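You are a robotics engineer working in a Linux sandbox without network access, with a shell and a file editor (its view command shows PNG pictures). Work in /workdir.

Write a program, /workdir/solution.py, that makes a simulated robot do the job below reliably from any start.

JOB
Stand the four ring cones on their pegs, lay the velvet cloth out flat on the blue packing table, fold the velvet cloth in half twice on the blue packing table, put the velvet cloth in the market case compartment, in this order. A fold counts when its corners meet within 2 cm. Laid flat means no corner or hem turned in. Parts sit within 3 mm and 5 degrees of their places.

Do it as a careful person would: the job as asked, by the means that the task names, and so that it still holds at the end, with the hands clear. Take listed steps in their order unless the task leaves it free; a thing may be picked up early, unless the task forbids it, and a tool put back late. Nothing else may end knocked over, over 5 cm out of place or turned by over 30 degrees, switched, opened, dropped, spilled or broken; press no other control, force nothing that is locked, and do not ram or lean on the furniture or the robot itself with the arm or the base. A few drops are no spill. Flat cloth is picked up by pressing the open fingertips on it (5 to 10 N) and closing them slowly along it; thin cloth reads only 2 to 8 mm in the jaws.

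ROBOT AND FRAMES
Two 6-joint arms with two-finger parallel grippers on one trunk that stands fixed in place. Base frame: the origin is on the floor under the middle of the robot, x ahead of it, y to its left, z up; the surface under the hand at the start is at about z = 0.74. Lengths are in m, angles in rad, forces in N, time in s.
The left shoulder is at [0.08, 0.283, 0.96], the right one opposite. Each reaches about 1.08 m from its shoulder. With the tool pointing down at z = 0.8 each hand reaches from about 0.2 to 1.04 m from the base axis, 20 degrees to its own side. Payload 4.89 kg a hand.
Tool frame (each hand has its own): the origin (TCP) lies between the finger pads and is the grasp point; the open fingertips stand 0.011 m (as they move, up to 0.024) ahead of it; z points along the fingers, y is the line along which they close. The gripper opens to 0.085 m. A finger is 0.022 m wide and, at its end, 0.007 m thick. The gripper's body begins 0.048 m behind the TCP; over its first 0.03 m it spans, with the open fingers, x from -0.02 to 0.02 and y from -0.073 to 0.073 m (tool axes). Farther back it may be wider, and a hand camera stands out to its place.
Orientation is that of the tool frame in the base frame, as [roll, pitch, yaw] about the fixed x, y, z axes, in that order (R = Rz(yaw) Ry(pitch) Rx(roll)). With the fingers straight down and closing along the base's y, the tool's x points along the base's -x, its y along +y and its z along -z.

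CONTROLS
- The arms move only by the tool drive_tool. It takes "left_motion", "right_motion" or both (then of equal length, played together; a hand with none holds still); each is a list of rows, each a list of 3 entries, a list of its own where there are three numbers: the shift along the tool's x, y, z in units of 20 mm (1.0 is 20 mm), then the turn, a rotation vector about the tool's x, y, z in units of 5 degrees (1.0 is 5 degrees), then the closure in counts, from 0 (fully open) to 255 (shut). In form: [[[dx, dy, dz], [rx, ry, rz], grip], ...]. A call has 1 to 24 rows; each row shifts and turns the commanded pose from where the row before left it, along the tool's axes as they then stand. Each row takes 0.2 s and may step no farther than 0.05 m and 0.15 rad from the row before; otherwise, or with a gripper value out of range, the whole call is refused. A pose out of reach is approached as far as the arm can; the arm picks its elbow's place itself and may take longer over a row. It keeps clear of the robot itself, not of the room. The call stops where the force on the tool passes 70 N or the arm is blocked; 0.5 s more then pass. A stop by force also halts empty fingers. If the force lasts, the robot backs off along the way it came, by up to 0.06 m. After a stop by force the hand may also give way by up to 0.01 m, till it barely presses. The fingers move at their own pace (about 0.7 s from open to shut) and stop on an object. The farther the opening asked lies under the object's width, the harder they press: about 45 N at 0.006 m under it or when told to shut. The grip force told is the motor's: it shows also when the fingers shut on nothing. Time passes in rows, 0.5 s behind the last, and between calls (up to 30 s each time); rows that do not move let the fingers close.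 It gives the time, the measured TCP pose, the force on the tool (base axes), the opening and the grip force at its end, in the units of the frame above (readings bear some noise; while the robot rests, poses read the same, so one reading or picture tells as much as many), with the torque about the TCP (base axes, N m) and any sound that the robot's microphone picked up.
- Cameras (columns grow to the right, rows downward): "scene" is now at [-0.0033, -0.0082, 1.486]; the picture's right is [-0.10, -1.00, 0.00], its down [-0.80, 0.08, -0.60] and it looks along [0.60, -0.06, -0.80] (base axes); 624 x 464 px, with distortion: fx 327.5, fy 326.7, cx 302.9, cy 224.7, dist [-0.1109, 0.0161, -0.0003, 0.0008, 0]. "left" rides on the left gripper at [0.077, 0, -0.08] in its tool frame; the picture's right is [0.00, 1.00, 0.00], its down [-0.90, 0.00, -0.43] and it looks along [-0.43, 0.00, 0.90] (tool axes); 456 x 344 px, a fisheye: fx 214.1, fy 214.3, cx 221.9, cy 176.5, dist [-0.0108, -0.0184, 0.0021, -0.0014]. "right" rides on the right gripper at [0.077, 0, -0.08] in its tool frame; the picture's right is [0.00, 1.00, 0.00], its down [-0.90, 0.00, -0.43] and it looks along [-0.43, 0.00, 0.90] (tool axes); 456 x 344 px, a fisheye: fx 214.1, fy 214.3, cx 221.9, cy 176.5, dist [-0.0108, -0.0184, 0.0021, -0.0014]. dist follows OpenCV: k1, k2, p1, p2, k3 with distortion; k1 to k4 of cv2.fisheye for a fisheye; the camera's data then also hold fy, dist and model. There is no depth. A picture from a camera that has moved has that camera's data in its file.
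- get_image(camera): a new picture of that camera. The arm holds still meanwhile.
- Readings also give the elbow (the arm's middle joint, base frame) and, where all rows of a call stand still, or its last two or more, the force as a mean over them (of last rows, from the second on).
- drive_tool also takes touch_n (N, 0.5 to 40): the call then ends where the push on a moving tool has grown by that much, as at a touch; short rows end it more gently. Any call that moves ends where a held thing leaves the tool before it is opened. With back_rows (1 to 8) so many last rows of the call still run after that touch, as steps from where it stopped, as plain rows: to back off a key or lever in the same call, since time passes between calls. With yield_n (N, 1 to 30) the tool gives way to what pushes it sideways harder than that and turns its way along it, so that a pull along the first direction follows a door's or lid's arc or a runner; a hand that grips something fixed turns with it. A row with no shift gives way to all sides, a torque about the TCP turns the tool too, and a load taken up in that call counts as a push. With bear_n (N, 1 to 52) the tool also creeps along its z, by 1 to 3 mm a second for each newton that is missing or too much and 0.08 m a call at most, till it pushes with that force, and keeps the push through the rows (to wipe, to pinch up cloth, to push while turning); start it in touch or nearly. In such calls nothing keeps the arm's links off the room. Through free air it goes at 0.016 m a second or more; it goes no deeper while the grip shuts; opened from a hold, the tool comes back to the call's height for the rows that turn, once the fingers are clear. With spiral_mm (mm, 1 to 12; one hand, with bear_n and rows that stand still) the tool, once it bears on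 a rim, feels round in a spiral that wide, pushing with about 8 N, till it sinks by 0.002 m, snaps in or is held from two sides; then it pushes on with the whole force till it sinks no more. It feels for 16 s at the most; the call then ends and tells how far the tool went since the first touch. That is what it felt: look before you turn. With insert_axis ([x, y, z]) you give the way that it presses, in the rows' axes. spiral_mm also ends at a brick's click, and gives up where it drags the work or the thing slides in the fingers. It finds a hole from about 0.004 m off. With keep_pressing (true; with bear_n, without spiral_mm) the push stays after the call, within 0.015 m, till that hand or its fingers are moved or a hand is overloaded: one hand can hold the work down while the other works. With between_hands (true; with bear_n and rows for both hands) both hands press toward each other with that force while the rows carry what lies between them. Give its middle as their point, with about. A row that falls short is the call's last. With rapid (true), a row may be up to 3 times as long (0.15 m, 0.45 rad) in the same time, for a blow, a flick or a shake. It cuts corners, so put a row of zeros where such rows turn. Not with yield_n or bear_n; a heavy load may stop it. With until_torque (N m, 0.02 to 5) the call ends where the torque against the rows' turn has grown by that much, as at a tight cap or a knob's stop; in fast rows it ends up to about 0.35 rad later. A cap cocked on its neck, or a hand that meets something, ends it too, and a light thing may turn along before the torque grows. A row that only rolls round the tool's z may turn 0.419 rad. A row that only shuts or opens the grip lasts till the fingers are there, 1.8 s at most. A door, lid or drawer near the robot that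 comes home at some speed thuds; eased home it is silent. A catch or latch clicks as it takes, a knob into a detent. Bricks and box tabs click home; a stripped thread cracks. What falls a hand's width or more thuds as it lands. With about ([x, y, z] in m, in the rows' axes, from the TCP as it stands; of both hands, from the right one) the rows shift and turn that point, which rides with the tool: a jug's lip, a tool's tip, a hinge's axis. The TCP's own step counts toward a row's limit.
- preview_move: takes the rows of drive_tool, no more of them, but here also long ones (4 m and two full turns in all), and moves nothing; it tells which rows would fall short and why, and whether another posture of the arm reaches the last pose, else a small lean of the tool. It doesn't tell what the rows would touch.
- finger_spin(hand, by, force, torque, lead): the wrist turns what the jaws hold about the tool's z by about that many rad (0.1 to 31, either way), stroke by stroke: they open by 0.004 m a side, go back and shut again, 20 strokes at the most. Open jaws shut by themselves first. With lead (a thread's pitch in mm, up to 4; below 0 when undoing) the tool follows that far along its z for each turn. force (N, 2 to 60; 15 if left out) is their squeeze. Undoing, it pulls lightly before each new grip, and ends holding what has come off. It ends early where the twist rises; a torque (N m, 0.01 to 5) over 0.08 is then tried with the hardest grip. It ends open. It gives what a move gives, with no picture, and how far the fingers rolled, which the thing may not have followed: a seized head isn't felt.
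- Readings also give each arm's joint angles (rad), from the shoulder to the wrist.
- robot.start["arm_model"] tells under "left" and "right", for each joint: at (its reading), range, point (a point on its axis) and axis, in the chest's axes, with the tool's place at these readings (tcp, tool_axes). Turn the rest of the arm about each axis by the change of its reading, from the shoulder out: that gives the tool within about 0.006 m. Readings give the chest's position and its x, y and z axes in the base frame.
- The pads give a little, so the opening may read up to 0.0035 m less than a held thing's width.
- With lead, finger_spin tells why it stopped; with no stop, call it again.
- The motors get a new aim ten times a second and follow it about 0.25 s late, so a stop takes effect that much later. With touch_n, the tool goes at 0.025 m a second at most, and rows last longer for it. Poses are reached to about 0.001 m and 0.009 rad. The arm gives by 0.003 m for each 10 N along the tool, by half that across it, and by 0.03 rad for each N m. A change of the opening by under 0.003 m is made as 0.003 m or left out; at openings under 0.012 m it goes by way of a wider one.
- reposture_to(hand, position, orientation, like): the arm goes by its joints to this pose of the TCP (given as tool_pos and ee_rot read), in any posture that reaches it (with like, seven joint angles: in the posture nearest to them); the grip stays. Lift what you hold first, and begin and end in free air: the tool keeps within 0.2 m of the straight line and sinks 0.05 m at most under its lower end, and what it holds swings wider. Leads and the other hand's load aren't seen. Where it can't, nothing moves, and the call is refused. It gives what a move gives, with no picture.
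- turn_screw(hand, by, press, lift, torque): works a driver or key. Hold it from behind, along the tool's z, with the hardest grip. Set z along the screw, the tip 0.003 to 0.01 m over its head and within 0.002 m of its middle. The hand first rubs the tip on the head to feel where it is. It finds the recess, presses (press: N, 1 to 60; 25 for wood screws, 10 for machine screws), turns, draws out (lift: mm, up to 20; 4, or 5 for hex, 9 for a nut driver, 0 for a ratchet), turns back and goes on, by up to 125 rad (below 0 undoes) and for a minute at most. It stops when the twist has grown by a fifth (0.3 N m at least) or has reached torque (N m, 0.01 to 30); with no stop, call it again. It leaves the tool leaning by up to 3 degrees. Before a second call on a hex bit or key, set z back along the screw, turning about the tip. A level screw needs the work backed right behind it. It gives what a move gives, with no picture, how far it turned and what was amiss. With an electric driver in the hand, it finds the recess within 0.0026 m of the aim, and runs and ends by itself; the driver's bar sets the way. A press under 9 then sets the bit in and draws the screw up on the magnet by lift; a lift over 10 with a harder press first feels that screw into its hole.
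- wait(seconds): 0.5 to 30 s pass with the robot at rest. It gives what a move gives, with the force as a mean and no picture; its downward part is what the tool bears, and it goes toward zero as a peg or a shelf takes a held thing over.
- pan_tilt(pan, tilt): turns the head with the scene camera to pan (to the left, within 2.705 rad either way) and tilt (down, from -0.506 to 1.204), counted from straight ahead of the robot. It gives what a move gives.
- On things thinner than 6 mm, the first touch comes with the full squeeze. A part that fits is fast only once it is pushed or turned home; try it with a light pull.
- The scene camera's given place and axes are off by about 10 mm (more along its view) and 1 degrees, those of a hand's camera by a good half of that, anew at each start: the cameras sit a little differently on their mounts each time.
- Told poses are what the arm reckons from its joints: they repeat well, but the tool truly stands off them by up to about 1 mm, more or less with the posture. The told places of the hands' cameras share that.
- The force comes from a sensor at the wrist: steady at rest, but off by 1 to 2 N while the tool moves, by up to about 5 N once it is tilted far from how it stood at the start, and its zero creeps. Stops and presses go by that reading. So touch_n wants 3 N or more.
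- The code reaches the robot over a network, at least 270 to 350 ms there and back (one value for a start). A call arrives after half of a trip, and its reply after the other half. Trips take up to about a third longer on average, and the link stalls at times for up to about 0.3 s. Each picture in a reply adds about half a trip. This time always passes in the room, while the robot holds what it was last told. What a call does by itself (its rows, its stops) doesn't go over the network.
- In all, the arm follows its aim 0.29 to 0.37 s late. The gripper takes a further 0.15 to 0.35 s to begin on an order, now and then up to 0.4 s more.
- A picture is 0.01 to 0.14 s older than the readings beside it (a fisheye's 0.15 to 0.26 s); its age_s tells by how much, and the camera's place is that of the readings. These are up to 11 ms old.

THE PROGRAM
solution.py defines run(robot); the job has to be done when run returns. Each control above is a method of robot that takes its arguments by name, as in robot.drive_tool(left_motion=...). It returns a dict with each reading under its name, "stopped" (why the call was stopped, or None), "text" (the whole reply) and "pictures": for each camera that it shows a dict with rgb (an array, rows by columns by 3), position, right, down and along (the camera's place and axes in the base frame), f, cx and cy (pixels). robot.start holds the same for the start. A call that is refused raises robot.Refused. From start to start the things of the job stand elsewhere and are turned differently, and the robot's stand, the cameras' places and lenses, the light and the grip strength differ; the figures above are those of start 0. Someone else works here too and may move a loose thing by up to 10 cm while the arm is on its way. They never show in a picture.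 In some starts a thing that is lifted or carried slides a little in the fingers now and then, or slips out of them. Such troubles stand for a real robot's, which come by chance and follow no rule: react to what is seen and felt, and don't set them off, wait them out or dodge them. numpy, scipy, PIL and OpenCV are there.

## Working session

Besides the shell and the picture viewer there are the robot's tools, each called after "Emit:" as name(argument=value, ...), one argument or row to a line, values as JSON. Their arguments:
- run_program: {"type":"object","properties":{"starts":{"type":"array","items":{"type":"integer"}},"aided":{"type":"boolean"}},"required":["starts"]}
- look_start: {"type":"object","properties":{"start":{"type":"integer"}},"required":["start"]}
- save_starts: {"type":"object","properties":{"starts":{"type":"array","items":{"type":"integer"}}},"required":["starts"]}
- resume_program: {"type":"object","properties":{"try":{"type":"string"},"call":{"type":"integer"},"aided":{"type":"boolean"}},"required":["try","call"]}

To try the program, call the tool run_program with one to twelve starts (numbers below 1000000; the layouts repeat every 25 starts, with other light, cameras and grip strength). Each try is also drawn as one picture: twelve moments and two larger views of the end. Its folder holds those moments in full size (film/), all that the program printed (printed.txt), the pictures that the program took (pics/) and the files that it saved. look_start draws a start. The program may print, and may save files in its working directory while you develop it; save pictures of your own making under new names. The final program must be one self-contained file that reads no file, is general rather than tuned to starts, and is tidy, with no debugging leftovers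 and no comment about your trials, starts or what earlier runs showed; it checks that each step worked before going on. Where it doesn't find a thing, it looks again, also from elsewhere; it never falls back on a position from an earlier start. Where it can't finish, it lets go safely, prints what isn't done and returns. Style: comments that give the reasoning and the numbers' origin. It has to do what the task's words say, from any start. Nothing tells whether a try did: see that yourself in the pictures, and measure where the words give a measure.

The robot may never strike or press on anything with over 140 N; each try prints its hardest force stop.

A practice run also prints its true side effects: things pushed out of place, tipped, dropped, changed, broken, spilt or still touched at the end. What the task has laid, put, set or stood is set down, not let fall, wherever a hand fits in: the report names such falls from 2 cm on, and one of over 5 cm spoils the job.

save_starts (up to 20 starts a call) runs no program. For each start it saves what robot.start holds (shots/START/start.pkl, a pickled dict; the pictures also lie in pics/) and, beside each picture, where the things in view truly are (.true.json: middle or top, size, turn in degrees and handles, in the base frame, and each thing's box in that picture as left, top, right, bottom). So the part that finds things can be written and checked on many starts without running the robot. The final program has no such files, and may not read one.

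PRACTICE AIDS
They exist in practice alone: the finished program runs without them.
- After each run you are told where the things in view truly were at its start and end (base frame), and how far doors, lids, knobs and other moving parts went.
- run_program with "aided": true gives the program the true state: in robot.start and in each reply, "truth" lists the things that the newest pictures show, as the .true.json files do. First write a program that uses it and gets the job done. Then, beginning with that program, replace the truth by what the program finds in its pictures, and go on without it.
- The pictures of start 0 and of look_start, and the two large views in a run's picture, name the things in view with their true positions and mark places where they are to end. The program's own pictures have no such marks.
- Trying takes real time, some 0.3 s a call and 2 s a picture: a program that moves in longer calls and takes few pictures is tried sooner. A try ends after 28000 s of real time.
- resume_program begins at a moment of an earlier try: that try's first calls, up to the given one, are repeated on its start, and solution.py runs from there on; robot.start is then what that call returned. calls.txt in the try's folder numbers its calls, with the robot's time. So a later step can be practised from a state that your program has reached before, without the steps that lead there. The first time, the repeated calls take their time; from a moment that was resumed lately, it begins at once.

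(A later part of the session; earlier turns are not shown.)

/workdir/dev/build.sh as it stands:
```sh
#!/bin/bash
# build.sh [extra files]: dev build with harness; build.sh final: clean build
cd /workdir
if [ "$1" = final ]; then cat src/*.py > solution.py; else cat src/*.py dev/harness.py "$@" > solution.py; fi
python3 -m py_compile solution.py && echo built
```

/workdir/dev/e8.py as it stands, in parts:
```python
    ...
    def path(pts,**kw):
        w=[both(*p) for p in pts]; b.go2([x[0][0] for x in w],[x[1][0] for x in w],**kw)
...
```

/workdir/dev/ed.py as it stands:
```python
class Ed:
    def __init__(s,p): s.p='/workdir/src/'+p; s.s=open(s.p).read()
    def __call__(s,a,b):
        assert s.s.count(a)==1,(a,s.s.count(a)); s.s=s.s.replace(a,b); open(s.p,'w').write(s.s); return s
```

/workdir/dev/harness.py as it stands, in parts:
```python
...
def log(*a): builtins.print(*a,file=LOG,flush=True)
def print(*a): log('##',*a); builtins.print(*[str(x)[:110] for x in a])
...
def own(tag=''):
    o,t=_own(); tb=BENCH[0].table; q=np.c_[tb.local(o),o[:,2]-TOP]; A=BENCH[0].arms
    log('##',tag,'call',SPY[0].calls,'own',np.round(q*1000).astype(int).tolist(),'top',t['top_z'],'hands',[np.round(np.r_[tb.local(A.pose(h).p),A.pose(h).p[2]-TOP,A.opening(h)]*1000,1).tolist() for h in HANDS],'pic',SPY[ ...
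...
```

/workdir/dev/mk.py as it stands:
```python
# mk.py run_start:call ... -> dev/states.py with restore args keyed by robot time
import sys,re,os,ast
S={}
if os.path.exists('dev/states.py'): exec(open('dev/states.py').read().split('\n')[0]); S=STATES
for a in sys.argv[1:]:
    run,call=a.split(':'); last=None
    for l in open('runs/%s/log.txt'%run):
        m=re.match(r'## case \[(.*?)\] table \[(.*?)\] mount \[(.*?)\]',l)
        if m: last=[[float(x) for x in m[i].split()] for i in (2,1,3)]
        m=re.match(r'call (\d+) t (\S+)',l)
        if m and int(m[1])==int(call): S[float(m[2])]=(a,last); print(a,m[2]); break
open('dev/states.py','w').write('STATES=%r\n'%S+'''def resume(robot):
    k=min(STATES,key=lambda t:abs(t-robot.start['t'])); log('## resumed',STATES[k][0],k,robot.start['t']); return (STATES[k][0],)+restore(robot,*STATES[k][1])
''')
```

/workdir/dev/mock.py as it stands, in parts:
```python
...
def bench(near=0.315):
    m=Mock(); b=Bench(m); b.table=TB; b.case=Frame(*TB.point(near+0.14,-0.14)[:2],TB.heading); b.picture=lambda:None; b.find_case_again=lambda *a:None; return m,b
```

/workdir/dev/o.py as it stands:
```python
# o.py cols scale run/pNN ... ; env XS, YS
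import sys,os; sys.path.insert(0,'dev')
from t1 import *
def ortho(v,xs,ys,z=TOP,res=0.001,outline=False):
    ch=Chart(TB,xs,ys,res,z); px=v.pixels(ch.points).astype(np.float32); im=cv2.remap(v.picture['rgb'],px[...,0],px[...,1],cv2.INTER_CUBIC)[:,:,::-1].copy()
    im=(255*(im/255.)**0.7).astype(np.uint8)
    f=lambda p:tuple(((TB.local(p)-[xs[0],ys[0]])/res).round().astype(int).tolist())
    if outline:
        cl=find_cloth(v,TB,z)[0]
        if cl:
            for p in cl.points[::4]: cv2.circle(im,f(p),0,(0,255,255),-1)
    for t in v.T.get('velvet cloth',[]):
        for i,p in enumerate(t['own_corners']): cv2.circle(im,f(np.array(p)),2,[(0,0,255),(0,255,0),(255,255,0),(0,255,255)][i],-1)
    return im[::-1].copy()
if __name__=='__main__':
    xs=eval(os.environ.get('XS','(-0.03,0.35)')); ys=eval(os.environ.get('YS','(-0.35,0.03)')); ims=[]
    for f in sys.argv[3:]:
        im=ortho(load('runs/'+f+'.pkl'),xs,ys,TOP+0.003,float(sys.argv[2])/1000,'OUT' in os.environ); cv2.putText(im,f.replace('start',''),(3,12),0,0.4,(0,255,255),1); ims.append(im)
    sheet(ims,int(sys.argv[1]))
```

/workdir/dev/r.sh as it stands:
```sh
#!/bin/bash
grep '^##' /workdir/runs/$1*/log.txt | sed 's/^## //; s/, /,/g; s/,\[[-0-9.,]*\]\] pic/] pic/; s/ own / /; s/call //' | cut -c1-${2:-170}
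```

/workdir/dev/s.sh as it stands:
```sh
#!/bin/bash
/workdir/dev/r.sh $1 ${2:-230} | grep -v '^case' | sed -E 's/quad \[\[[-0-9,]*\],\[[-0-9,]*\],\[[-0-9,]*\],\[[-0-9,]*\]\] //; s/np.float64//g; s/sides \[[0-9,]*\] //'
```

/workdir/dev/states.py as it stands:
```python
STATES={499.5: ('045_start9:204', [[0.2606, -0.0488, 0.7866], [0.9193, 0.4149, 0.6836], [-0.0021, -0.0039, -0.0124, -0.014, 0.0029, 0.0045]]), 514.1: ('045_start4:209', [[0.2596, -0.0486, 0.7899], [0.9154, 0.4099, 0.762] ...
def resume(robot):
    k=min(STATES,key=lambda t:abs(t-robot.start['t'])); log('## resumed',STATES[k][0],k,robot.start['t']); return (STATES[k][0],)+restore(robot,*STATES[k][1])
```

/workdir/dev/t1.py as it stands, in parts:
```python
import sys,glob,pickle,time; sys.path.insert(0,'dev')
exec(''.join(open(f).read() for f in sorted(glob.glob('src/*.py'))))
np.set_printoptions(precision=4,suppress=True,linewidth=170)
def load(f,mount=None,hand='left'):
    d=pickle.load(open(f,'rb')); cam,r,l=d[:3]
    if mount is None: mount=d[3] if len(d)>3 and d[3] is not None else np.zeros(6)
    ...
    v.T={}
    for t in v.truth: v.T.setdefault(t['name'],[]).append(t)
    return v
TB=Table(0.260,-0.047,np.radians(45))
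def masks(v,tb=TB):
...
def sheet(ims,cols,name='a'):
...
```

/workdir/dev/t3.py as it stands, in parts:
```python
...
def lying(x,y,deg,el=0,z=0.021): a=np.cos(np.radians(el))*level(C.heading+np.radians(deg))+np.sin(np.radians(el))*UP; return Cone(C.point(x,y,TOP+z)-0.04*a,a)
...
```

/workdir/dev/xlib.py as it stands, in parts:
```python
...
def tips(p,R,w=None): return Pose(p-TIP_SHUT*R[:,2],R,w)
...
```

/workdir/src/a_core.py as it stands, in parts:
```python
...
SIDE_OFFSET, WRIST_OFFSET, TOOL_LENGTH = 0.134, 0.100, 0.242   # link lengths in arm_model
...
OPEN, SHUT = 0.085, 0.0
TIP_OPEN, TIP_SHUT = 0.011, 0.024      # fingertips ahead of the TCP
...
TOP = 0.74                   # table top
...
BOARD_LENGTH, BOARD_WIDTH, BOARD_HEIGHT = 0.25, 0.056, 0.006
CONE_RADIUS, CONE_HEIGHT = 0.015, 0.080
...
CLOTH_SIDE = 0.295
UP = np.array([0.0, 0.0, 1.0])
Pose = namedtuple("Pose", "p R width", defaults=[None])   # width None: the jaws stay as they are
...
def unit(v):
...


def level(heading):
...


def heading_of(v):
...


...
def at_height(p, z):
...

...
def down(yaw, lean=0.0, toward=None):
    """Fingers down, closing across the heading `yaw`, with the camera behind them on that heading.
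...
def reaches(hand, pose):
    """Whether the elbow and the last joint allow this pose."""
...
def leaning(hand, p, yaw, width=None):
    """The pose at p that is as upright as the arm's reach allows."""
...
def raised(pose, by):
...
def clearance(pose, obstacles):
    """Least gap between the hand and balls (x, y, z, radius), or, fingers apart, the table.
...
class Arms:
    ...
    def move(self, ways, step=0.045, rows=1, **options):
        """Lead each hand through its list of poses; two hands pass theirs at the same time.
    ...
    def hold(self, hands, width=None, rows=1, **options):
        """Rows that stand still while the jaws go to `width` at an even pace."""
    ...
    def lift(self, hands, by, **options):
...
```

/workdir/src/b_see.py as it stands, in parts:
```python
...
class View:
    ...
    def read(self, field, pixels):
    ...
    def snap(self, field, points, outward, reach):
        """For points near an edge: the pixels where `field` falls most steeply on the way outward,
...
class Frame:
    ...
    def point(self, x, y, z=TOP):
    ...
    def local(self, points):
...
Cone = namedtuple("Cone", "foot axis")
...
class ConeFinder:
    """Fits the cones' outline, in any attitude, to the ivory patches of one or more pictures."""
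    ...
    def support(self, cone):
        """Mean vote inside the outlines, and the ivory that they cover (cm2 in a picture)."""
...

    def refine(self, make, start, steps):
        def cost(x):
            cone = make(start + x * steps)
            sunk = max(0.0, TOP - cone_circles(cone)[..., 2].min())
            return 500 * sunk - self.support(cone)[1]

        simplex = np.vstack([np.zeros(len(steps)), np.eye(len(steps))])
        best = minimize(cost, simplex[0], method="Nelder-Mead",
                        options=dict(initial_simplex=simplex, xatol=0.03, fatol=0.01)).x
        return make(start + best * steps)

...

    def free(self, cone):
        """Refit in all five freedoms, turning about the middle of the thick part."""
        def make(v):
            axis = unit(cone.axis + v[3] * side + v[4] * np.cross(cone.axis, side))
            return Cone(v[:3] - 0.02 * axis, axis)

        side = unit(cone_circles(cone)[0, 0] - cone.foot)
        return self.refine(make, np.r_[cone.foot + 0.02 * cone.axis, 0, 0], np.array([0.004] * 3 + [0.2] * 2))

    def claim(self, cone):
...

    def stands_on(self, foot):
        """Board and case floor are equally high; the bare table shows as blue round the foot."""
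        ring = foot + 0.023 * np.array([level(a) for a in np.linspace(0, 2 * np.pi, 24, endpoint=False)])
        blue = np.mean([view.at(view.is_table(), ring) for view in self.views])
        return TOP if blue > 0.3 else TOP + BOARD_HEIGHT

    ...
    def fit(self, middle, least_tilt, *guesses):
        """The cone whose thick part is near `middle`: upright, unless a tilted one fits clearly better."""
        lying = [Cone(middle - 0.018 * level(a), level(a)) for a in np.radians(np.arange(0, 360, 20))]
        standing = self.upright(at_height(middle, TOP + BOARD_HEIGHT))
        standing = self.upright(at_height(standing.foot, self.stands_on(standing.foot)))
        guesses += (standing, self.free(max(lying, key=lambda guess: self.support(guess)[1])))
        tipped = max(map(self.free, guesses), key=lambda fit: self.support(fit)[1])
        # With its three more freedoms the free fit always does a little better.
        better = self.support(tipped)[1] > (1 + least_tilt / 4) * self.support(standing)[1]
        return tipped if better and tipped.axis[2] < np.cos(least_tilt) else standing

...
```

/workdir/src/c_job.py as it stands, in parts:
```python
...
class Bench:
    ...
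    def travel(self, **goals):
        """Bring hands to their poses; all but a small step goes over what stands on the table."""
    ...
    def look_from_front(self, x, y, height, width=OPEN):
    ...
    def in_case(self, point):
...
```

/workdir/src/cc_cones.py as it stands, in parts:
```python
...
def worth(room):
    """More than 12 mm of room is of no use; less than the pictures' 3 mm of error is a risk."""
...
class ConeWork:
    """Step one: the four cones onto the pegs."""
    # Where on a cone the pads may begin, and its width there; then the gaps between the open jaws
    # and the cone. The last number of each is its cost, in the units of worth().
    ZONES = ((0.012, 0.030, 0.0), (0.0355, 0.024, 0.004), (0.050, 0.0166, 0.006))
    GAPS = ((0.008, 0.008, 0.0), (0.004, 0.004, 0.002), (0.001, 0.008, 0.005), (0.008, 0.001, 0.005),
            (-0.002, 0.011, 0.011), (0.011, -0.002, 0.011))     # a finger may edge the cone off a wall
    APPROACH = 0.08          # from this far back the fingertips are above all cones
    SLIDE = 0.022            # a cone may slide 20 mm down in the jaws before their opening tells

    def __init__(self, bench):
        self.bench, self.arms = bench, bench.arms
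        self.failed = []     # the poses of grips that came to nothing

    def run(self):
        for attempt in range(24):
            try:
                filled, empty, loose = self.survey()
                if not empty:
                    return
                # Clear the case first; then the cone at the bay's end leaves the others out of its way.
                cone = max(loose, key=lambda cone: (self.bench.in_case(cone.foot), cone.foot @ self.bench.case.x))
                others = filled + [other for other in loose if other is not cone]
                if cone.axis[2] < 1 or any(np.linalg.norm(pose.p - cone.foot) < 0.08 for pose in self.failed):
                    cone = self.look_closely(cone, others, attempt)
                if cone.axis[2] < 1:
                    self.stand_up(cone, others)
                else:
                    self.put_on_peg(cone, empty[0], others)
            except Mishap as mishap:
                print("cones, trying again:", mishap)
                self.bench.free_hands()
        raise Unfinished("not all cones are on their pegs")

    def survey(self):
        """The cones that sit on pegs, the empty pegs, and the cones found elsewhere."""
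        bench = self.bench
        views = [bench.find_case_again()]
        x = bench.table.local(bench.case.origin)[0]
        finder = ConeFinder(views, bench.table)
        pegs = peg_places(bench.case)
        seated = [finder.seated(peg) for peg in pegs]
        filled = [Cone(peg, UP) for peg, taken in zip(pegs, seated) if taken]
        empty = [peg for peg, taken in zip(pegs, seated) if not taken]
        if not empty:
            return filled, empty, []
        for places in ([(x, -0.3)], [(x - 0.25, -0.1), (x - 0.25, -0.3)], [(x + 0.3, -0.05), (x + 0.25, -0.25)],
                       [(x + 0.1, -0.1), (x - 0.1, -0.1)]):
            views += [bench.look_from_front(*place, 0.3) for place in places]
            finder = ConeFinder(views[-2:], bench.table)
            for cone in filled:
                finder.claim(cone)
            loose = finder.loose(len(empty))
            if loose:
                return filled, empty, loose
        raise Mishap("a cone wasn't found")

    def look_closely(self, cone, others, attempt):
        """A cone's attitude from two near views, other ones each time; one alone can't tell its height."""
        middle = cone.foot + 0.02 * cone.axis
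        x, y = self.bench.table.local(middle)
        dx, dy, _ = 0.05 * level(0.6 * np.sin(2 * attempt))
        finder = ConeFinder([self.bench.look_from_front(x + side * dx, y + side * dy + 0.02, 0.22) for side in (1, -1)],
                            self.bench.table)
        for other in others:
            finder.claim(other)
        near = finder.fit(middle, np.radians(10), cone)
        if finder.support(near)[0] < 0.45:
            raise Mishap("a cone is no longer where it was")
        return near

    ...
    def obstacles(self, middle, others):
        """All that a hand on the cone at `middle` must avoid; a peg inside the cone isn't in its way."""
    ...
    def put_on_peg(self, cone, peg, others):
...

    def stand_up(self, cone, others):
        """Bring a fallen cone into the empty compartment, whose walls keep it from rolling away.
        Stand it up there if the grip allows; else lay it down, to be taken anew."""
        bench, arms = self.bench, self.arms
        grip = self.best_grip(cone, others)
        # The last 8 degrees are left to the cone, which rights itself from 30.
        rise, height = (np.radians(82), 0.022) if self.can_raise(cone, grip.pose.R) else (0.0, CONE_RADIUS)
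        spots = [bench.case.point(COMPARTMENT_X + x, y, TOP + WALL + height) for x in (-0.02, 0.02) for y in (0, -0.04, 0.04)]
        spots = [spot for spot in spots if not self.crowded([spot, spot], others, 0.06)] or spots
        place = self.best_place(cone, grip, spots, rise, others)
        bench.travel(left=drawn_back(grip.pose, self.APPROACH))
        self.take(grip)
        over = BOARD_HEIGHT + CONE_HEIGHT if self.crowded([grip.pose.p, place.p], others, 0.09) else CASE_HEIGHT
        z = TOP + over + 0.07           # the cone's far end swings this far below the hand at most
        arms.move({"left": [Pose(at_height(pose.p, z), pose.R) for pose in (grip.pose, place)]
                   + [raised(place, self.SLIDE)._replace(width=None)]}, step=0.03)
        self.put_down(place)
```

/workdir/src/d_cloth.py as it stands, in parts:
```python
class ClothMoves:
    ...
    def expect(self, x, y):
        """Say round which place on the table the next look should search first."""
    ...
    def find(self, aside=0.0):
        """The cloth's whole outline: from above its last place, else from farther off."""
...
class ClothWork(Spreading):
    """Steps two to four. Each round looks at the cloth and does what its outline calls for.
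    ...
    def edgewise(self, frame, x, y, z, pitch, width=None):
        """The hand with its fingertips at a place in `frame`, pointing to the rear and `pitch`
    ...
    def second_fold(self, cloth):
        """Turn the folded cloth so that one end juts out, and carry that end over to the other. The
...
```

Emit:
resume_program(
  try="045_start4",
  call=209,
  aided=true,
)

```text
start 4: the program ran to its end; ended at 564 s after 18 calls; force stops 0; side effects: none; picture: runs/048_start4/film.png
truly, at the start (base frame, m): market case middle [0.619, 0.106, 0.756], turned -137.0 degrees; ring cone middle [0.921, 0.118, 0.786], turned 144.0 degrees; ring cone middle [0.884, 0.066, 0.786], turned 144.0 degrees; ring cone middle [0.846, 0.014, 0.786], turned 144.0 degrees; ring cone middle [0.809, -0.038, 0.786], turned 144.0 degrees; velvet cloth middle [0.949, 0.301, 0.755], its own corners [[0.97, 0.364, 0.741], [0.883, 0.323, 0.741], [0.879, 0.163, 0.741], [1.029, 0.34, 0.741]], 35% lying open; blue packing table top [0.902, 0.23, 0.74], turned 135.0 degrees; market case compartment top [0.59, 0.079, 0.746], turned -137.0 degrees
truly, at the end (base frame, m): market case middle [0.917, 0.41, 0.756], turned -137.0 degrees; ring cone middle [0.934, 0.534, 0.786], turned -95.0 degrees; ring cone middle [0.97, 0.496, 0.786], turned 135.0 degrees; ring cone middle [1.005, 0.458, 0.786], turned 134.0 degrees; ring cone middle [1.041, 0.42, 0.786], turned 144.0 degrees; velvet cloth middle [0.755, 0.175, 0.745], its own corners [[0.752, 0.085, 0.76], [0.75, 0.078, 0.741], [0.752, 0.075, 0.742], [0.752, 0.093, 0.755]], 26% lying open; blue packing table top [0.902, 0.23, 0.74], turned 135.0 degrees; market case compartment top [0.888,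 0.383, 0.746], turned -137.0 degrees; grey cone board middle [0.865, 0.04, 0.743], turned -126.0 degrees
```

```bash
cd /workdir; dev/s.sh 047 150; dev/s.sh 048 150; dev/r.sh 046 150 | grep -v '^case' | head -24; grep -E '^call' runs/046_start2/log.txt | grep -E "touch_n': 6" -A2 | cut -c1-150 | head -24;  XS="(0.38,0.64)" YS="(-0.31,-0.08)" python3 dev/o.py 6 1 047_start9/p0{0,1,2} 048_start4/p0{0,1,2}
```

```text
resumed 045_start9:204 499.5 499.5
find 2 [[447,-260,10],[435,-263,2],[435,-268,5],[454,-265,6]] open 0.27 top 0.774 sides [145,151,14
pressed 6 [[447,-260,10],[435,-263,2],[435,-268,5],[454,-265,6]] top 0.764 hands [[509.1,-251.6,32.4,22.7]] pic 1
lifted 7 [[447,-260,10],[435,-263,2],[435,-268,5],[454,-265,6]] top 0.766 hands [[509.5,-250.6,71.0,22.7]] pic 1
find 10 [[447,-260,10],[435,-263,2],[435,-268,5],[454,-265,6]] open 0.27 top 0.766 sides [145,151,1
pressed 14 [[444,-260,11],[435,-263,2],[435,-268,5],[454,-265,6]] top 0.764 hands [[510.0,-192.0,35.5,23.2]] pic 2
lifted 15 [[444,-260,10],[435,-263,2],[435,-268,5],[454,-265,6]] top 0.763 hands [[509.7,-191.5,74.1,23.2]] pic 2
find 18 [[444,-260,10],[435,-263,2],[435,-268,5],[454,-265,6]] open 0.27 top 0.763 sides [146,150,1
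real 80 t 548.8
resumed 045_start4:209 514.1 514.1
find 2 [[442,-255,18],[435,-259,1],[434,-263,2],[450,-250,14]] open 0.26 top 0.776 sides [148,147,1
pressed 6 [[444,-255,21],[435,-259,1],[434,-263,2],[449,-249,15]] top 0.763 hands [[511.6,-245.3,29.2,23.0]] pic 1
lifted 7 [[442,-255,20],[435,-259,1],[434,-263,2],[448,-249,15]] top 0.764 hands [[511.8,-245.2,66.2,23.0]] pic 1
find 10 [[442,-255,20],[435,-259,1],[434,-263,2],[448,-249,15]] open 0.26 top 0.764 sides [148,147,
pressed 14 [[442,-256,19],[435,-259,1],[434,-263,2],[447,-250,15]] top 0.766 hands [[512.0,-185.9,27.4,22.6]] pic 2
lifted 15 [[442,-256,20],[435,-259,1],[434,-263,2],[447,-250,15]] top 0.765 hands [[511.6,-185.5,64.9,22.6]] pic 2
find 18 [[442,-256,20],[435,-259,1],[434,-263,2],[447,-250,15]] open 0.26 top 0.765 sides [148,146,
real 97 t 562.8
resumed 045_start2:69 151.1 151.1
survey 2 [([-1.7,1.2,0.0],0,0),([-1.5,-0.8,12.6],105,90)] pic 2
close ([-1.8,-0.2,2.8],91,90) pic 4
cones,trying again: the jaws didn't get round a cone
survey 2 [([-1.4,1.5,0.0],0,0),([-1.2,-0.8,12.5],106,90)] pic 6
close ([-2.4,-0.0,4.7],99,90) pic 8
cones,trying again: the jaws didn't get round a cone
survey 2 [([-1.9,0.7,0.0],0,0),([-0.7,-0.6,12.7],103,91)] pic 10
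close ([-1.3,0.3,4.1],99,91) pic 12
cones,trying again: the jaws didn't get round a cone
survey 2 [([-2.2,1.1,0.0],0,0),([-1.1,-1.0,12.8],103,91)] pic 14
close ([-1.0,-0.1,2.8],95,91) pic 16
cones,trying again: the jaws didn't get round a cone
survey 2 [([-1.9,1.5,0.0],0,0),([-1.0,-0.9,12.5],104,91)] pic 18
close ([-1.9,-0.2,4.4],95,91) pic 20
cones,trying again: the jaws didn't get round a cone
survey 2 [([-1.8,1.0,0.0],0,0),([-0.8,-0.5,13.3],102,91)] pic 22
close ([-1.3,0.1,5.1],99,91) pic 24
cones,trying again: the jaws didn't get round a cone
survey 2 [([-2.0,0.5,0.0],0,0),([-1.3,-2.1,13.0],107,91)] pic 26
close ([-2.2,-0.4,5.4],99,91) pic 28
cones,trying again: the jaws didn't get round a cone
survey 2 [([-2.2,1.3,0.0],0,0),([2.9,0.2,32.7],47,91)] pic 30
close ([-2.1,-0.7,4.8],99,91) pic 32
call 13 t 186.4 {'touch_n': 6} ([0.6652, -0.0351, 0.7863], 0.0245, 0.1, [0.2, 1.1, 2.0]) stopped in row 8 (left hand): the force on the tool changed b
call 14 t 188.2 {} ([0.6541, -0.0626, 0.8447], 0.0245, 0.0, [0.7, 0.9, 0.6]) 
call 15 t 190.0 {} ([0.6542, -0.0625, 0.8445], 0.0465, 0.1, [0.7, 0.7, 0.8]) ([0.28, -0.2703, 1.05], 0.0853, 0.0, [0.2, -0.4, 0.0]) 
--
call 29 t 221.7 {'touch_n': 6} ([0.6977, 0.01, 0.781], 0.0465, 0.1, [0.2, -0.2, 1.0]) 
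call 30 t 227.6 {} ([0.6991, 0.0096, 0.7831], 0.0393, 25.8, [-0.6, -0.2, 5.3]) 
call 31 t 233.5 {} ([0.699, 0.0096, 0.7836], 0.038, 33.1, [-0.3, -0.8, 5.2]) 
--
call 48 t 270.6 {'touch_n': 6} ([0.6865, -0.0109, 0.7909], 0.0245, 0.4, [-0.1, -0.4, 0.0]) stopped in row 7 (left hand): the force on the tool changed
call 49 t 272.3 {} ([0.7047, 0.0124, 0.8446], 0.0245, 0.2, [0.3, -0.7, -1.3]) 
call 50 t 274.0 {} ([0.7048, 0.0125, 0.8444], 0.0465, 0.1, [-0.3, -0.8, -1.2]) ([0.2798, -0.27, 1.0502], 0.0853, 0.1, [0.3, 0.3, 0.2]) 
--
call 64 t 306.0 {'touch_n': 6} ([0.6952, -0.0053, 0.7932], 0.0333, 0.0, [-0.1, -0.5, 1.4]) stopped in row 7 (left hand): the force on the tool changed
call 65 t 307.7 {} ([0.7149, 0.0056, 0.8491], 0.0328, 0.1, [0.0, -0.4, -0.9]) 
call 66 t 309.2 {} ([0.7155, 0.0056, 0.8493], 0.046, 0.1, [-0.2, -0.8, -0.6]) ([0.2799, -0.27, 1.0502], 0.0853, 0.0, [0.6, -0.1, -0.2]) 
--
call 79 t 335.7 {'touch_n': 6} ([0.6563, -0.0476, 0.79], 0.0255, 0.1, [1.5, 0.5, 2.2]) stopped in row 7 (left hand): the force on the tool changed by 
call 80 t 337.3 {} ([0.6311, -0.0772, 0.8326], 0.0255, 0.0, [1.1, 1.5, 0.3]) 
call 81 t 339.0 {} ([0.6307, -0.0773, 0.8323], 0.0455, 0.0, [0.9, 1.4, 0.4]) ([0.2799, -0.27, 1.0502], 0.0853, 0.0, [-0.4, -0.7, 0.2]) 
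--
call 94 t 365.8 {'touch_n': 6} ([0.7006, 0.0069, 0.7817], 0.0465, 0.1, [0.1, -0.2, 1.4]) 
call 95 t 367.7 {} ([0.7029, 0.0055, 0.7877], 0.0325, 7.4, [3.7, -2.8, 11.2]) 
call 96 t 369.2 {} ([0.7036, 0.0051, 0.7912], 0.0, 22.8, [2.8, -2.0, 19.4]) 
--
```

View /workdir/view/a.png

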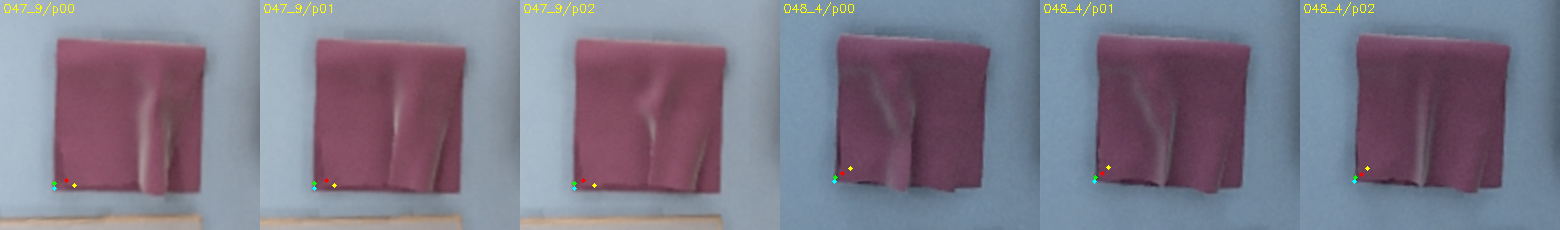

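```bash
cd /workdir; python3 - <<'E'
import re
L=open('/workdir/runs/045_start2/log.txt').read().split('\n')
for i,l in enumerate(L):
    if l.startswith('## close'): print(l[3:70],end=' ')
    if l.startswith('call') and "'touch_n': 6" in l:
        nx=[x for x in L[i+1:i+8] if x.startswith('call')][:2]
        f=lambda x:re.search(r'\(\[(.*?)\], (\S+), (\S+),',x).groups()
        print(l.split()[1],f(l)[:2],'STOP' if 'stopped' in l else '',[f(x)[1:] for x in nx])
E
cat dev/t1.py
```

```text
20 ('0.8597, 0.0764, 0.7815', '0.046')  [('0.03', '0.0'), ('0.03', '32.9')]
41 ('0.8157, 0.0333, 0.7819', '0.0473')  [('0.0305', '0.1'), ('0.03', '33.3')]
62 ('0.7716, -0.0119, 0.7815', '0.0465')  [('0.0305', '0.1'), ('0.03', '33.0')]
close ([-2.2, -0.2, 3.7], 94, 90) pic 20 82 ('0.6911, 0.0149, 0.7754', '0.0465')  [('0.036', '16.2'), ('0.0355', '31.8')]
close ([-2.1, -0.8, 3.9], 95, 91) pic 24 101 ('0.6836, 0.0036, 0.7711', '0.0393')  [('0.0352', '15.8'), ('0.0352', '31.5')]
close ([-1.3, -0.0, 3.9], 95, 90) pic 28 120 ('0.6938, 0.0153, 0.7765', '0.0455')  [('0.0355', '15.7'), ('0.0352', '30.9')]
close ([-1.6, -0.4, 3.7], 95, 90) pic 32 139 ('0.6746, -0.01, 0.7794', '0.04') STOP [('0.024', '0.8'), ('0.008', '33.2')]
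close ([-2.7, 0.4, 6.1], 98, 91) pic 36 157 ('0.7286, -0.0043, 0.7835', '0.0393') STOP [('0.0393', '0.1'), ('0.0512', '0.1')]
close ([-2.9, 0.4, 7.8], 101, 91) pic 40 173 ('0.705, -0.0437, 0.8246', '0.0385') STOP [('0.0385', '0.1'), ('0.0505', '0.1')]
close ([-2.5, 0.4, 7.0], 100, 91) pic 44 190 ('0.713, 0.0089, 0.8015', '0.0452') STOP [('0.0452', '0.0'), ('0.0573', '0.1')]
close ([-2.7, 0.3, 6.1], 99, 91) pic 48 206 ('0.7287, -0.0039, 0.7834', '0.0387') STOP [('0.0295', '0.0'), ('0.0', '23.0')]
close ([-1.6, -0.4, 10.9], 108, 90) pic 52 225 ('0.7169, -0.0027, 0.7928', '0.0393') STOP [('0.0393', '0.1'), ('0.0512', '0.1')]
close ([-2.2, 0.0, 7.9], 100, 90) pic 56 241 ('0.7345, 0.0126, 0.7923', '0.038') STOP [('0.038', '0.0'), ('0.05', '0.1')]
close ([-2.3, -0.4, 7.7], 102, 90) pic 60 256 ('0.6959, -0.0143, 0.8003', '0.0385') STOP [('0.0385', '0.1'), ('0.0505', '0.0')]
close ([-2.2, -0.4, 8.7], 104, 90) pic 64 272 ('0.7105, 0.0076, 0.8011', '0.0452') STOP [('0.0452', '0.1'), ('0.0573', '0.0')]
close ([-1.6, -0.1, 6.7], 99, 90) pic 68 289 ('0.7126, 0.0117, 0.801', '0.046') STOP [('0.046', '0.1'), ('0.058', '0.1')]
close ([-2.3, -0.5, 8.6], 104, 90) pic 72 305 ('0.6963, -0.0153, 0.7991', '0.0465') STOP [('0.0465', '0.1'), ('0.0585', '0.1')]
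close ([-2.2, -0.4, 8.5], 105, 90) pic 76 321 ('0.7167, -0.0331, 0.8206', '0.038') STOP [('0.0375', '0.1'), ('0.0495', '0.1')]
close ([-3.2, 0.9, 9.0], 103, 90) pic 80 338 ('0.7169, 0.0035, 0.7826', '0.0455')  [('0.0367', '19.5'), ('0.036', '28.9')]
close ([-2.0, 0.1, 7.7], 104, 90) pic 84 357 ('0.7243, 0.008, 0.782', '0.046')  [('0.0367', '19.7'), ('0.0367', '31.9')]
close ([-2.6, -0.5, 10.2], 107, 91) pic 88 376 ('0.7179, -0.0078, 0.7858', '0.0452')  [('0.0372', '21.1'), ('0.036', '28.6')]
close ([0.8, 5.3, 13.6], 105, 90) pic 92 395 ('0.6963, -0.0077, 0.7899', '0.0393')  [('0.0335', '9.2'), ('0.0', '25.5')]
close ([-2.0, -0.5, 7.9], 102, 91) pic 96 414 ('0.7357, 0.0058, 0.7842', '0.0473')  [('0.0305', '1.2'), ('0.0095', '33.3')]
close ([-2.8, 0.1, 8.7], 102, 90) pic 100 434 ('0.7585, -0.0051, 0.7784', '0.0465')  [('0.036', '16.3'), ('0.0352', '29.8')]
import sys,glob,pickle,time; sys.path.insert(0,'dev')
exec(''.join(open(f).read() for f in sorted(glob.glob('src/*.py'))))
np.set_printoptions(precision=4,suppress=True,linewidth=170)
def load(f,mount=None,hand='left'):
    d=pickle.load(open(f,'rb')); cam,r,l=d[:3]
    if mount is None: mount=d[3] if len(d)>3 and d[3] is not None else np.zeros(6)
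    v=View(cam,Pose(np.array(l[hand+'_tool_pos']),Rotation.from_euler('xyz',l[hand+'_ee_rot']).as_matrix(),l[hand+'_opening']),mount); v.truth=r.get('truth',[]); v.last=l
    v.T={}
    for t in v.truth: v.T.setdefault(t['name'],[]).append(t)
    return v
TB=Table(0.260,-0.047,np.radians(45))
def masks(v,tb=TB):
    im=v.picture['rgb'][:,:,::-1].copy()//2
    im[v.is_table()]=(120,60,0); im[v.is_wood()]=(0,70,120); im[v.is_velvet()]=(120,0,120); return im
def sheet(ims,cols,name='a'):
    H=max(i.shape[0] for i in ims); W=max(i.shape[1] for i in ims)
    ims=[np.pad(i,((0,H-i.shape[0]),(0,W-i.shape[1]),(0,0))) for i in ims]
    while len(ims)%cols: ims.append(ims[0]*0)
    cv2.imwrite('view/'+name+'.png',np.vstack([np.hstack(ims[i:i+cols]) for i in range(0,len(ims),cols)]))
```

```bash
cd /workdir; cat > dev/t7.py <<'E'
import sys,re; sys.path.insert(0,'dev')
from t1 import *
def flat(f,c):
    out=[]
    for z in (TOP+CONE_RADIUS,TOP+CONE_RADIUS+BOARD_HEIGHT):
        m=c.foot+0.02*c.axis
        out.append(f.refine(lambda v:Cone(at_height(v,z)-0.02*level(v[2]),level(v[2])),np.r_[m[:2],heading_of(c.axis)],np.array([0.004,0.004,0.2])))
    return out
for run in sys.argv[1:]:
  for d in sorted(glob.glob('runs/%s*'%run)):
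    pics=[int(x) for x in re.findall(r'## close .*pic (\d+)',open(d+'/log.txt').read())]
    for n in (pics if len(pics)<6 else pics[::3]):
        vs=[load('%s/p%02d.pkl'%(d,k)) for k in (n-2,n-1)]
        mid=(vs[0].eye+vs[1].eye)/2
        cs=vs[-1].T['ring cone']; t=min(cs,key=lambda t:np.linalg.norm((np.array(t['centre'])-mid+0.02*TB.y)[:2]))
        f=ConeFinder(vs,TB)
        for o in cs:
            if o is not t and o['tilt']<5: f.claim(Cone(np.array(o['centre'])-0.04*UP,UP))
        c=f.fit(at_height(t['centre'],TOP+0.02),np.radians(10))
        e=lambda c:np.round((c.foot+0.04*c.axis-t['centre'])*1000).astype(int).tolist()
        s=f.support(c)[1]
        print(d[5:],n,'tilt',t['tilt'],'z',round(t['centre'][2]-TOP,3),'free',e(c),round(np.degrees(np.arccos(c.axis[2]))),*[(e(q),round(float(f.support(q)[1]/s),3)) for q in flat(f,c)])
E
python3 dev/t7.py 036 037 045 046
```

```text
036_start0 12 tilt 90 z 0.021 free [11, -28, 1] 116 ([10, -26, -6], 0.923) ([10, -28, 0], 0.922)
036_start0 16 tilt 91 z 0.021 free [-1, 1, 4] 87 ([-1, -1, -6], 0.931) ([-1, 1, 0], 0.99)
036_start18 55 tilt 90 z 0.015 free [-13, 5, 27] 29 ([0, 1, 0], 1.721) ([-1, 2, 6], 1.712)
036_start18 59 tilt 91 z 0.021 free [0, 0, 6] 81 ([0, -2, -6], 0.933) ([0, -1, 0], 0.989)
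036_start18 63 tilt 90 z 0.021 free [6, 15, 36] 21 ([1, -3, -6], 1.28) ([1, -1, 0], 1.349)
036_start18 67 tilt 91 z 0.021 free [15, 14, -7] 103 ([14, 14, -6], 0.988) ([14, 15, 0], 0.979)
036_start19 9 tilt 0 z 0.046 free [-2, 1, 0] 0 ([21, 11, -31], 0.571) ([20, 10, -25], 0.607)
036_start23 9 tilt 0 z 0.046 free [-12, -17, -14] 109 ([-7, -18, -31], 0.875) ([-9, -18, -25], 0.908)
037_start10 17 tilt 0 z 0.046 free [-1, 1, 0] 0 ([21, -1, -31], 0.518) ([21, 1, -25], 0.533)
037_start15 20 tilt 90 z 0.021 free [-1, 2, 6] 82 ([1, 3, -6], 0.947) ([0, 2, 0], 0.999)
037_start15 24 tilt 91 z 0.021 free [-17, -11, 20] 35 ([-21, -20, -6], 0.876) ([-22, -21, 0], 0.884)
037_start15 28 tilt 90 z 0.021 free [0, 2, 4] 88 ([0, 0, -6], 0.947) ([-1, 1, 0], 0.999)
045_start2 20 tilt 90 z 0.015 free [-2, 1, 7] 79 ([-1, 0, 0], 1.002) ([-2, 0, 6], 1.009)
045_start2 32 tilt 90 z 0.015 free [-1, 0, 3] 88 ([-1, -1, 0], 0.991) ([-2, 0, 6], 0.992)
045_start2 44 tilt 91 z 0.015 free [-2, 0, 8] 78 ([-2, 0, 0], 0.995) ([-2, 0, 6], 1.019)
045_start2 56 tilt 90 z 0.015 free [3, 6, 14] 67 ([4, 7, 0], 0.973) ([3, 8, 6], 0.974)
045_start2 68 tilt 90 z 0.015 free [3, 7, 4] 97 ([3, 6, 0], 1.014) ([3, 7, 6], 1.012)
045_start2 80 tilt 90 z 0.015 free [9, -11, 29] 106 ([12, -10, 0], 0.82) ([11, -10, 6], 0.863)
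045_start2 92 tilt 73 z 0.032 free [-1, 6, 9] 82 ([0, -3, -17], 0.811) ([0, -1, -11], 0.872)
046_start2 4 tilt 90 z 0.015 free [10, 17, 30] 11 ([-1, -1, 0], 1.619) ([-2, 0, 6], 1.613)
046_start2 16 tilt 91 z 0.015 free [-1, 1, 6] 81 ([-1, 0, 0], 1.014) ([-1, 0, 6], 1.006)
046_start2 28 tilt 91 z 0.015 free [-2, 0, 3] 88 ([-1, -1, 0], 0.992) ([-2, 0, 6], 0.997)
046_start2 40 tilt 91 z 0.015 free [13, 13, -1] 104 ([12, 12, 0], 0.986) ([12, 13, 6], 0.971)
046_start2 52 tilt 91 z 0.015 free [11, 18, 0] 103 ([8, 15, 0], 0.996) ([9, 19, 6], 1.017)
046_start2 64 tilt 91 z 0.015 free [6, 8, 26] 33 ([-1, 0, 0], 1.415) ([-2, 0, 6], 1.448)
046_start2 76 tilt 90 z 0.015 free [7, 0, 23] 47 ([-1, 0, 0], 1.372) ([-2, 1, 6], 1.399)
046_start2 88 tilt 90 z 0.021 free [7, 19, 20] 34 ([12, 26, -6], 0.892) ([10, 28, 0], 0.904)
```

```bash
cd /workdir; python3 - <<'E'
import sys; sys.path.insert(0,'dev')
from ed import Ed
r=Ed('b_see.py')
r('''    def free(self, cone):
''','''    def lying(self, middle):
        """The best fit of a cone that lies flat with its thick part near `middle`."""
        def make(v):
            return Cone(at_height(v, z) - 0.018 * level(v[2]), level(v[2]))

        z = self.stands_on(middle, 0.15) + CONE_RADIUS
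        starts = sorted((np.r_[middle[:2], heading] for heading in np.radians(np.arange(0, 360, 20))),
                        key=lambda v: -self.covered(make(v)))
        return max((self.refine(make, start, np.array([0.006, 0.006, 0.2]))
                    for start in starts[:3] + [starts[0] + [0, 0, np.pi]]), key=self.covered)

    def free(self, cone):
''')
r('''    def refine(self, make, start, steps):
''','''    def covered(self, cone):
        return self.support(cone)[1]

    def refine(self, make, start, steps):
''')
r('return 500 * sunk - self.support(cone)[1]','return 500 * sunk - self.covered(cone)')
r('''    def stands_on(self, foot):''','''    def stands_on(self, foot, least_blue=0.3):''')
r('return TOP if blue > 0.3 else','return TOP if blue > least_blue else')
r('''        lying = [Cone(middle - 0.018 * level(a), level(a)) for a in np.radians(np.arange(0, 360, 20))]
''','')
r('''        guesses += (standing, self.free(max(lying, key=lambda guess: self.support(guess)[1])))
        tipped = max(map(self.free, guesses), key=lambda fit: self.support(fit)[1])
        # With its three more freedoms the free fit always does a little better.
        better = self.support(tipped)[1] > (1 + least_tilt / 4) * self.support(standing)[1]
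''','''        lying = self.lying(middle)
        tipped = max(map(self.free, guesses + (standing, self.free(lying))), key=self.covered)
        # With its further freedoms the free fit always does a little better.
        if self.covered(tipped) < 1.05 * self.covered(lying):
            tipped = lying
        better = self.covered(tipped) > (1 + least_tilt / 4) * self.covered(standing)
''')
r=Ed('cc_cones.py')
r('for attempt in range(24):','for attempt in range(self.ATTEMPTS):')
r('''    SLIDE = 0.022 ''','''    ATTEMPTS = 40
    SLIDE = 0.022 ''')
r('''                # Clear the case first; then the cone at the bay's end leaves the others out of its way.
                cone = max(loose, key=lambda cone: (self.bench.in_case(cone.foot), cone.foot @ self.bench.case.x))
                others = filled + [other for other in loose if other is not cone]
                if cone.axis[2] < 1 or any(np.linalg.norm(pose.p - cone.foot) < 0.08 for pose in self.failed):
                    cone = self.look_closely(cone, others, attempt)
                if cone.axis[2] < 1:
                    self.stand_up(cone, others)
                else:
                    self.put_on_peg(cone, empty[0], others)
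''','''                # Clear the case first, and leave fallen and awkward cones till there is more room round
                # them. Of the rest, the cone at the bay's end leaves the others out of its way.
                cone = max(loose, key=lambda cone: (-(self.failures(cone) // 3), self.bench.in_case(cone.foot),
                                                    cone.axis[2] == 1, cone.foot @ self.bench.case.x))
                others = filled + [other for other in loose if other is not cone]
                if cone.axis[2] < 1 or self.failures(cone):
                    cone = self.look_closely(cone, others, attempt)
                if cone.axis[2] == 1:
                    self.put_on_peg(cone, empty[0], others)
                elif not self.roll_clear(cone, others):
                    self.stand_up(cone, others)
''')
r('''    def survey(self):''','''    def failures(self, cone):
        return sum(np.linalg.norm((pose.p - cone.foot - 0.03 * cone.axis)[:2]) < 0.04 for pose in self.failed)

    def survey(self):''')
r('''        """A cone's attitude from two near views, other ones each time; one alone can't tell its height."""
        middle = cone.foot + 0.02 * cone.axis
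        x, y = self.bench.table.local(middle)
        dx, dy, _ = 0.05 * level(0.6 * np.sin(2 * attempt))
        finder = ConeFinder([self.bench.look_from_front(x + side * dx, y + side * dy + 0.02, 0.22) for side in (1, -1)],
                            self.bench.table)
''','''        """A cone's attitude from three near views, other ones each time. Its height shows only
        between views that lie on both sides of it."""
        middle, table = cone.foot + 0.02 * cone.axis, self.bench.table
        eyes = [table.local(middle + 0.02 * table.y + 0.045 * level(attempt + np.radians(angle))) for angle in (0, 120, 240)]
        finder = ConeFinder([self.bench.look_from_front(*eye, 0.22) for eye in eyes], table)
''')
r('''    def stand_up(self, cone, others):''','''    def roll_clear(self, cone, others):
        """Roll a lying cone away from what leaves no room for a finger beside it; returns whether it
        did. It goes half as far as the fingertips on it, and so stays behind on their 22 mm of width."""
        middle, side = cone.foot + 0.016 * cone.axis, unit(np.cross(UP, cone.axis))
        balls = self.obstacles(middle, others)

        def room(shift):
            thick = middle + shift * side + np.array([[-0.012], [0.0], [0.012]]) * cone.axis
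            return np.min(np.linalg.norm((thick[:, None] - balls[:, :3])[..., :2], axis=2) - balls[:, 3]) - CONE_RADIUS

        way = max((1, -1), key=lambda way: room(way * 0.01))
        if abs(cone.axis[2]) > 0.3 or room(0.0) > 0.012 or room(way * 0.01) < room(0.0) + 0.005:
            return False
        behind = np.clip(room(0.0), 0.0, 0.007)
        start = middle - behind * way * side + (CONE_RADIUS + TIP_SHUT) * UP
        options = [leaning("left", start, heading_of(side) + half_turn, SHUT) for half_turn in (0, np.pi)]
        pose = max(options, key=lambda pose: worth(clearance(raised(pose, 0.004), balls)) - 0.01 * pose.R[2, 2])
        self.bench.travel(left=raised(pose, 0.06))
        self.arms.move({"left": [raised(pose, -0.008)]}, step=0.008, touch_n=3)
        here = self.arms.pose("left")
        self.arms.hold(["left"], rows=4, bear_n=4)
        self.arms.move({"left": [Pose(at_height(here.p + 2 * (0.009 + behind) * way * side, self.arms.pose("left").p[2]),
                                      here.R)]}, step=0.004, bear_n=4)
        self.arms.lift(["left"], 0.06, step=0.02)
        return True

    def stand_up(self, cone, others):''')
E
sed -i 's/^wrap_after(ConeWork,.stand_up.*/&\nwrap_after(ConeWork,"roll_clear",lambda s,r,*a:r and log("## rolled; call",SPY[0].calls))/' dev/harness.py
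sed -i "s/for q in flat(f,c)\])/for q in []])/; s/f.fit(at_height(t\['centre'\],TOP+0.02)/f.fit(at_height(t['centre'],TOP+0.02)/" dev/t7.py; time python3 dev/t7.py 036 037 045 046 | cut -c1-80
```

```text
036_start0 12 tilt 90 z 0.021 free [-3, 0, 0] 90
036_start0 16 tilt 91 z 0.021 free [-1, 1, 0] 90
036_start18 55 tilt 90 z 0.015 free [0, 0, 0] 90
036_start18 59 tilt 91 z 0.021 free [0, -1, 0] 90
036_start18 63 tilt 90 z 0.021 free [1, -2, 0] 90
036_start18 67 tilt 91 z 0.021 free [1, -1, 0] 90
036_start19 9 tilt 0 z 0.046 free [-2, 1, 0] 0
036_start23 9 tilt 0 z 0.046 free [-13, -17, -13] 109
037_start10 17 tilt 0 z 0.046 free [-1, 1, 0] 0
037_start15 20 tilt 90 z 0.021 free [0, 2, 0] 90
037_start15 24 tilt 91 z 0.021 free [0, 1, 0] 90
037_start15 28 tilt 90 z 0.021 free [0, 1, 0] 90
045_start2 20 tilt 90 z 0.015 free [-2, 0, 0] 90
045_start2 32 tilt 90 z 0.015 free [-1, -1, 0] 90
045_start2 44 tilt 91 z 0.015 free [-1, 0, 0] 90
045_start2 56 tilt 90 z 0.015 free [-2, 0, 6] 90
045_start2 68 tilt 90 z 0.015 free [-1, 0, 6] 90
045_start2 80 tilt 90 z 0.015 free [12, -3, 17] 84
045_start2 92 tilt 73 z 0.032 free [-2, 2, 6] 76
046_start2 4 tilt 90 z 0.015 free [-1, -1, 0] 90
046_start2 16 tilt 91 z 0.015 free [-1, 0, 0] 90
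046_start2 28 tilt 91 z 0.015 free [-1, -1, 0] 90
046_start2 40 tilt 91 z 0.015 free [-1, -1, 0] 90
046_start2 52 tilt 91 z 0.015 free [-1, -1, 0] 90
046_start2 64 tilt 91 z 0.015 free [-1, -1, 0] 90
046_start2 76 tilt 90 z 0.015 free [-1, 0, 0] 90
046_start2 88 tilt 90 z 0.021 free [-2, -1, 0] 90
real	0m15.921s
user	0m15.748s
sys	0m0.275s
```

```bash
cd /workdir; python3 - <<'E'
import sys; sys.path.insert(0,'dev')
from ed import Ed
r=Ed('d_cloth.py')
r('''        arms.move({"left": over}, step=0.02)
        arms.hold(["left"], 0.03, rows=2)
''','''        arms.move({"left": over}, step=0.02)
        self.let_go(bite)
        self.expect(self.EDGE_X, crease - CLOTH_SIDE / 4)

    def let_go(self, bite):
        arms = self.arms
        arms.hold(["left"], 0.03, rows=2)
''')
r('''z + 0.05, 90)]}, step=0.02)
        self.expect(self.EDGE_X, crease - CLOTH_SIDE / 4)
''','''z + 0.05, 90)]}, step=0.02)
''')
E
python3 dev/mk.py 045_start9:190
cat > dev/x13.py <<'E'
def let_go(s,bite):
    A=s.arms; snap('right','scene'); own('held')
    A.hold(['left'],0.009); snap('right','scene'); own('ajar')
    here=A.pose('left'); tips=here.p+TIP_SHUT*here.R[:,2]; y,z=bite.local(tips)[1]-0.04,tips[2]-TOP
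    A.move({'left':[s.edgewise(bite,0,y,z+0.005,105)]},step=0.05); snap('right','scene'); own('out')
    A.move({'left':[s.edgewise(bite,0,y,z+0.06,90)]},step=0.02)
ClothWork.let_go=let_go
def dev_run(robot):
    tag,b,A,w=resume(robot); T=b.table
    w.folds=1; w.open_side=-T.x; w.expect(0.51,-0.12)
    tgt=T.point(0.5,-0.22); d=tgt-[0,0,1.486]
    robot.pan_tilt(pan=float(heading_of(d)),tilt=float(np.arctan2(-d[2],np.hypot(*d[:2]))))
    R=down(T.heading-0.3,1.0); b.travel(right=Pose(T.point(0.27,-0.33,0.90),R,OPEN))
    w.second_fold(w.find()); w.find()
E
dev/build.sh dev/states.py dev/x13.py; python3 - <<'E'
import sys; sys.path.insert(0,'/workdir/dev')
import os; os.chdir('/workdir')
from t1 import *
T=TB
for lean in (0.6,0.8,1.0):
  for x,y in ((0.27,-0.33),(0.25,-0.25),(0.3,-0.25)):
    p=Pose(T.point(x,y,0.86),down(T.heading-0.0,lean),OPEN); print(lean,x,y,reaches('right',p),T.local(p.p-TOOL_LENGTH*p.R[:,2]), p.R@np.array([-0.43,0,0.9]))
E
```

```text
045_start9:190 464.0
built
0.6 0.27 -0.33 True [ 0.1334 -0.33  ] [ 0.6103  0.6103 -0.5   ]
0.6 0.25 -0.25 True [ 0.1134 -0.25  ] [ 0.6103  0.6103 -0.5   ]
0.6 0.3 -0.25 True [ 0.1634 -0.25  ] [ 0.6103  0.6103 -0.5   ]
0.8 0.27 -0.33 True [ 0.0964 -0.33  ] [ 0.6684  0.6684 -0.3186]
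0.8 0.25 -0.25 True [ 0.0764 -0.25  ] [ 0.6684  0.6684 -0.3186]
0.8 0.3 -0.25 True [ 0.1264 -0.25  ] [ 0.6684  0.6684 -0.3186]
1.0 0.27 -0.33 True [ 0.0664 -0.33  ] [ 0.6998  0.6998 -0.1244]
1.0 0.25 -0.25 True [ 0.0464 -0.25  ] [ 0.6998  0.6998 -0.1244]
1.0 0.3 -0.25 True [ 0.0964 -0.25  ] [ 0.6998  0.6998 -0.1244]
```

```bash
cd /workdir; sed -i 's/R=down(T.heading-0.3,1.0); b.travel(right=Pose(T.point(0.27,-0.33,0.90),R,OPEN))/R=down(T.heading,0.7); b.travel(right=Pose(T.point(0.27,-0.26,0.87),R,OPEN))/' dev/x13.py; dev/build.sh dev/states.py dev/x13.py
```

```text
built
```

Emit:
resume_program(
  try="045_start9",
  call=190,
  aided=true,
)

```text
start 9: the program ran to its end; ended at 511 s after 24 calls; force stops 0; side effects: none; picture: runs/049_start9/film.png
truly, at the start (base frame, m): market case middle [0.61, 0.112, 0.756], turned -140.0 degrees; ring cone middle [0.88, 0.115, 0.786], turned 136.0 degrees; ring cone middle [0.836, 0.069, 0.786], turned 136.0 degrees; ring cone middle [0.791, 0.023, 0.786], turned 136.0 degrees; ring cone middle [0.747, -0.023, 0.786], turned 136.0 degrees; velvet cloth middle [0.949, 0.301, 0.755], its own corners [[0.97, 0.364, 0.741], [0.883, 0.323, 0.741], [0.879, 0.163, 0.741], [1.029, 0.34, 0.741]], 35% lying open; blue packing table top [0.902, 0.23, 0.74], turned 135.0 degrees; market case compartment top [0.58, 0.087, 0.746], turned -140.0 degrees; grey cone board middle [0.814, 0.046, 0.743], turned -134.0 degrees
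truly, at the end (base frame, m): market case middle [0.92, 0.417, 0.756], turned -141.0 degrees; ring cone middle [0.946, 0.539, 0.786], turned 176.0 degrees; ring cone middle [0.979, 0.499, 0.786], turned 136.0 degrees; ring cone middle [1.012, 0.459, 0.786], turned 135.0 degrees; ring cone middle [1.045, 0.418, 0.786], turned 136.0 degrees; velvet cloth middle [0.756, 0.173, 0.746], its own corners [[0.761, 0.085, 0.752], [0.754, 0.073, 0.742], [0.757, 0.07, 0.745], [0.77, 0.087, 0.747]], 27% lying open; blue packing table top [0.902, 0.23, 0.74], turned 135.0 degrees; market case compartment top [0.889, 0.392, 0.746], turned -141.0 degrees; grey cone board middle [0.814, 0.046, 0.743], turned -134.0 degrees
```

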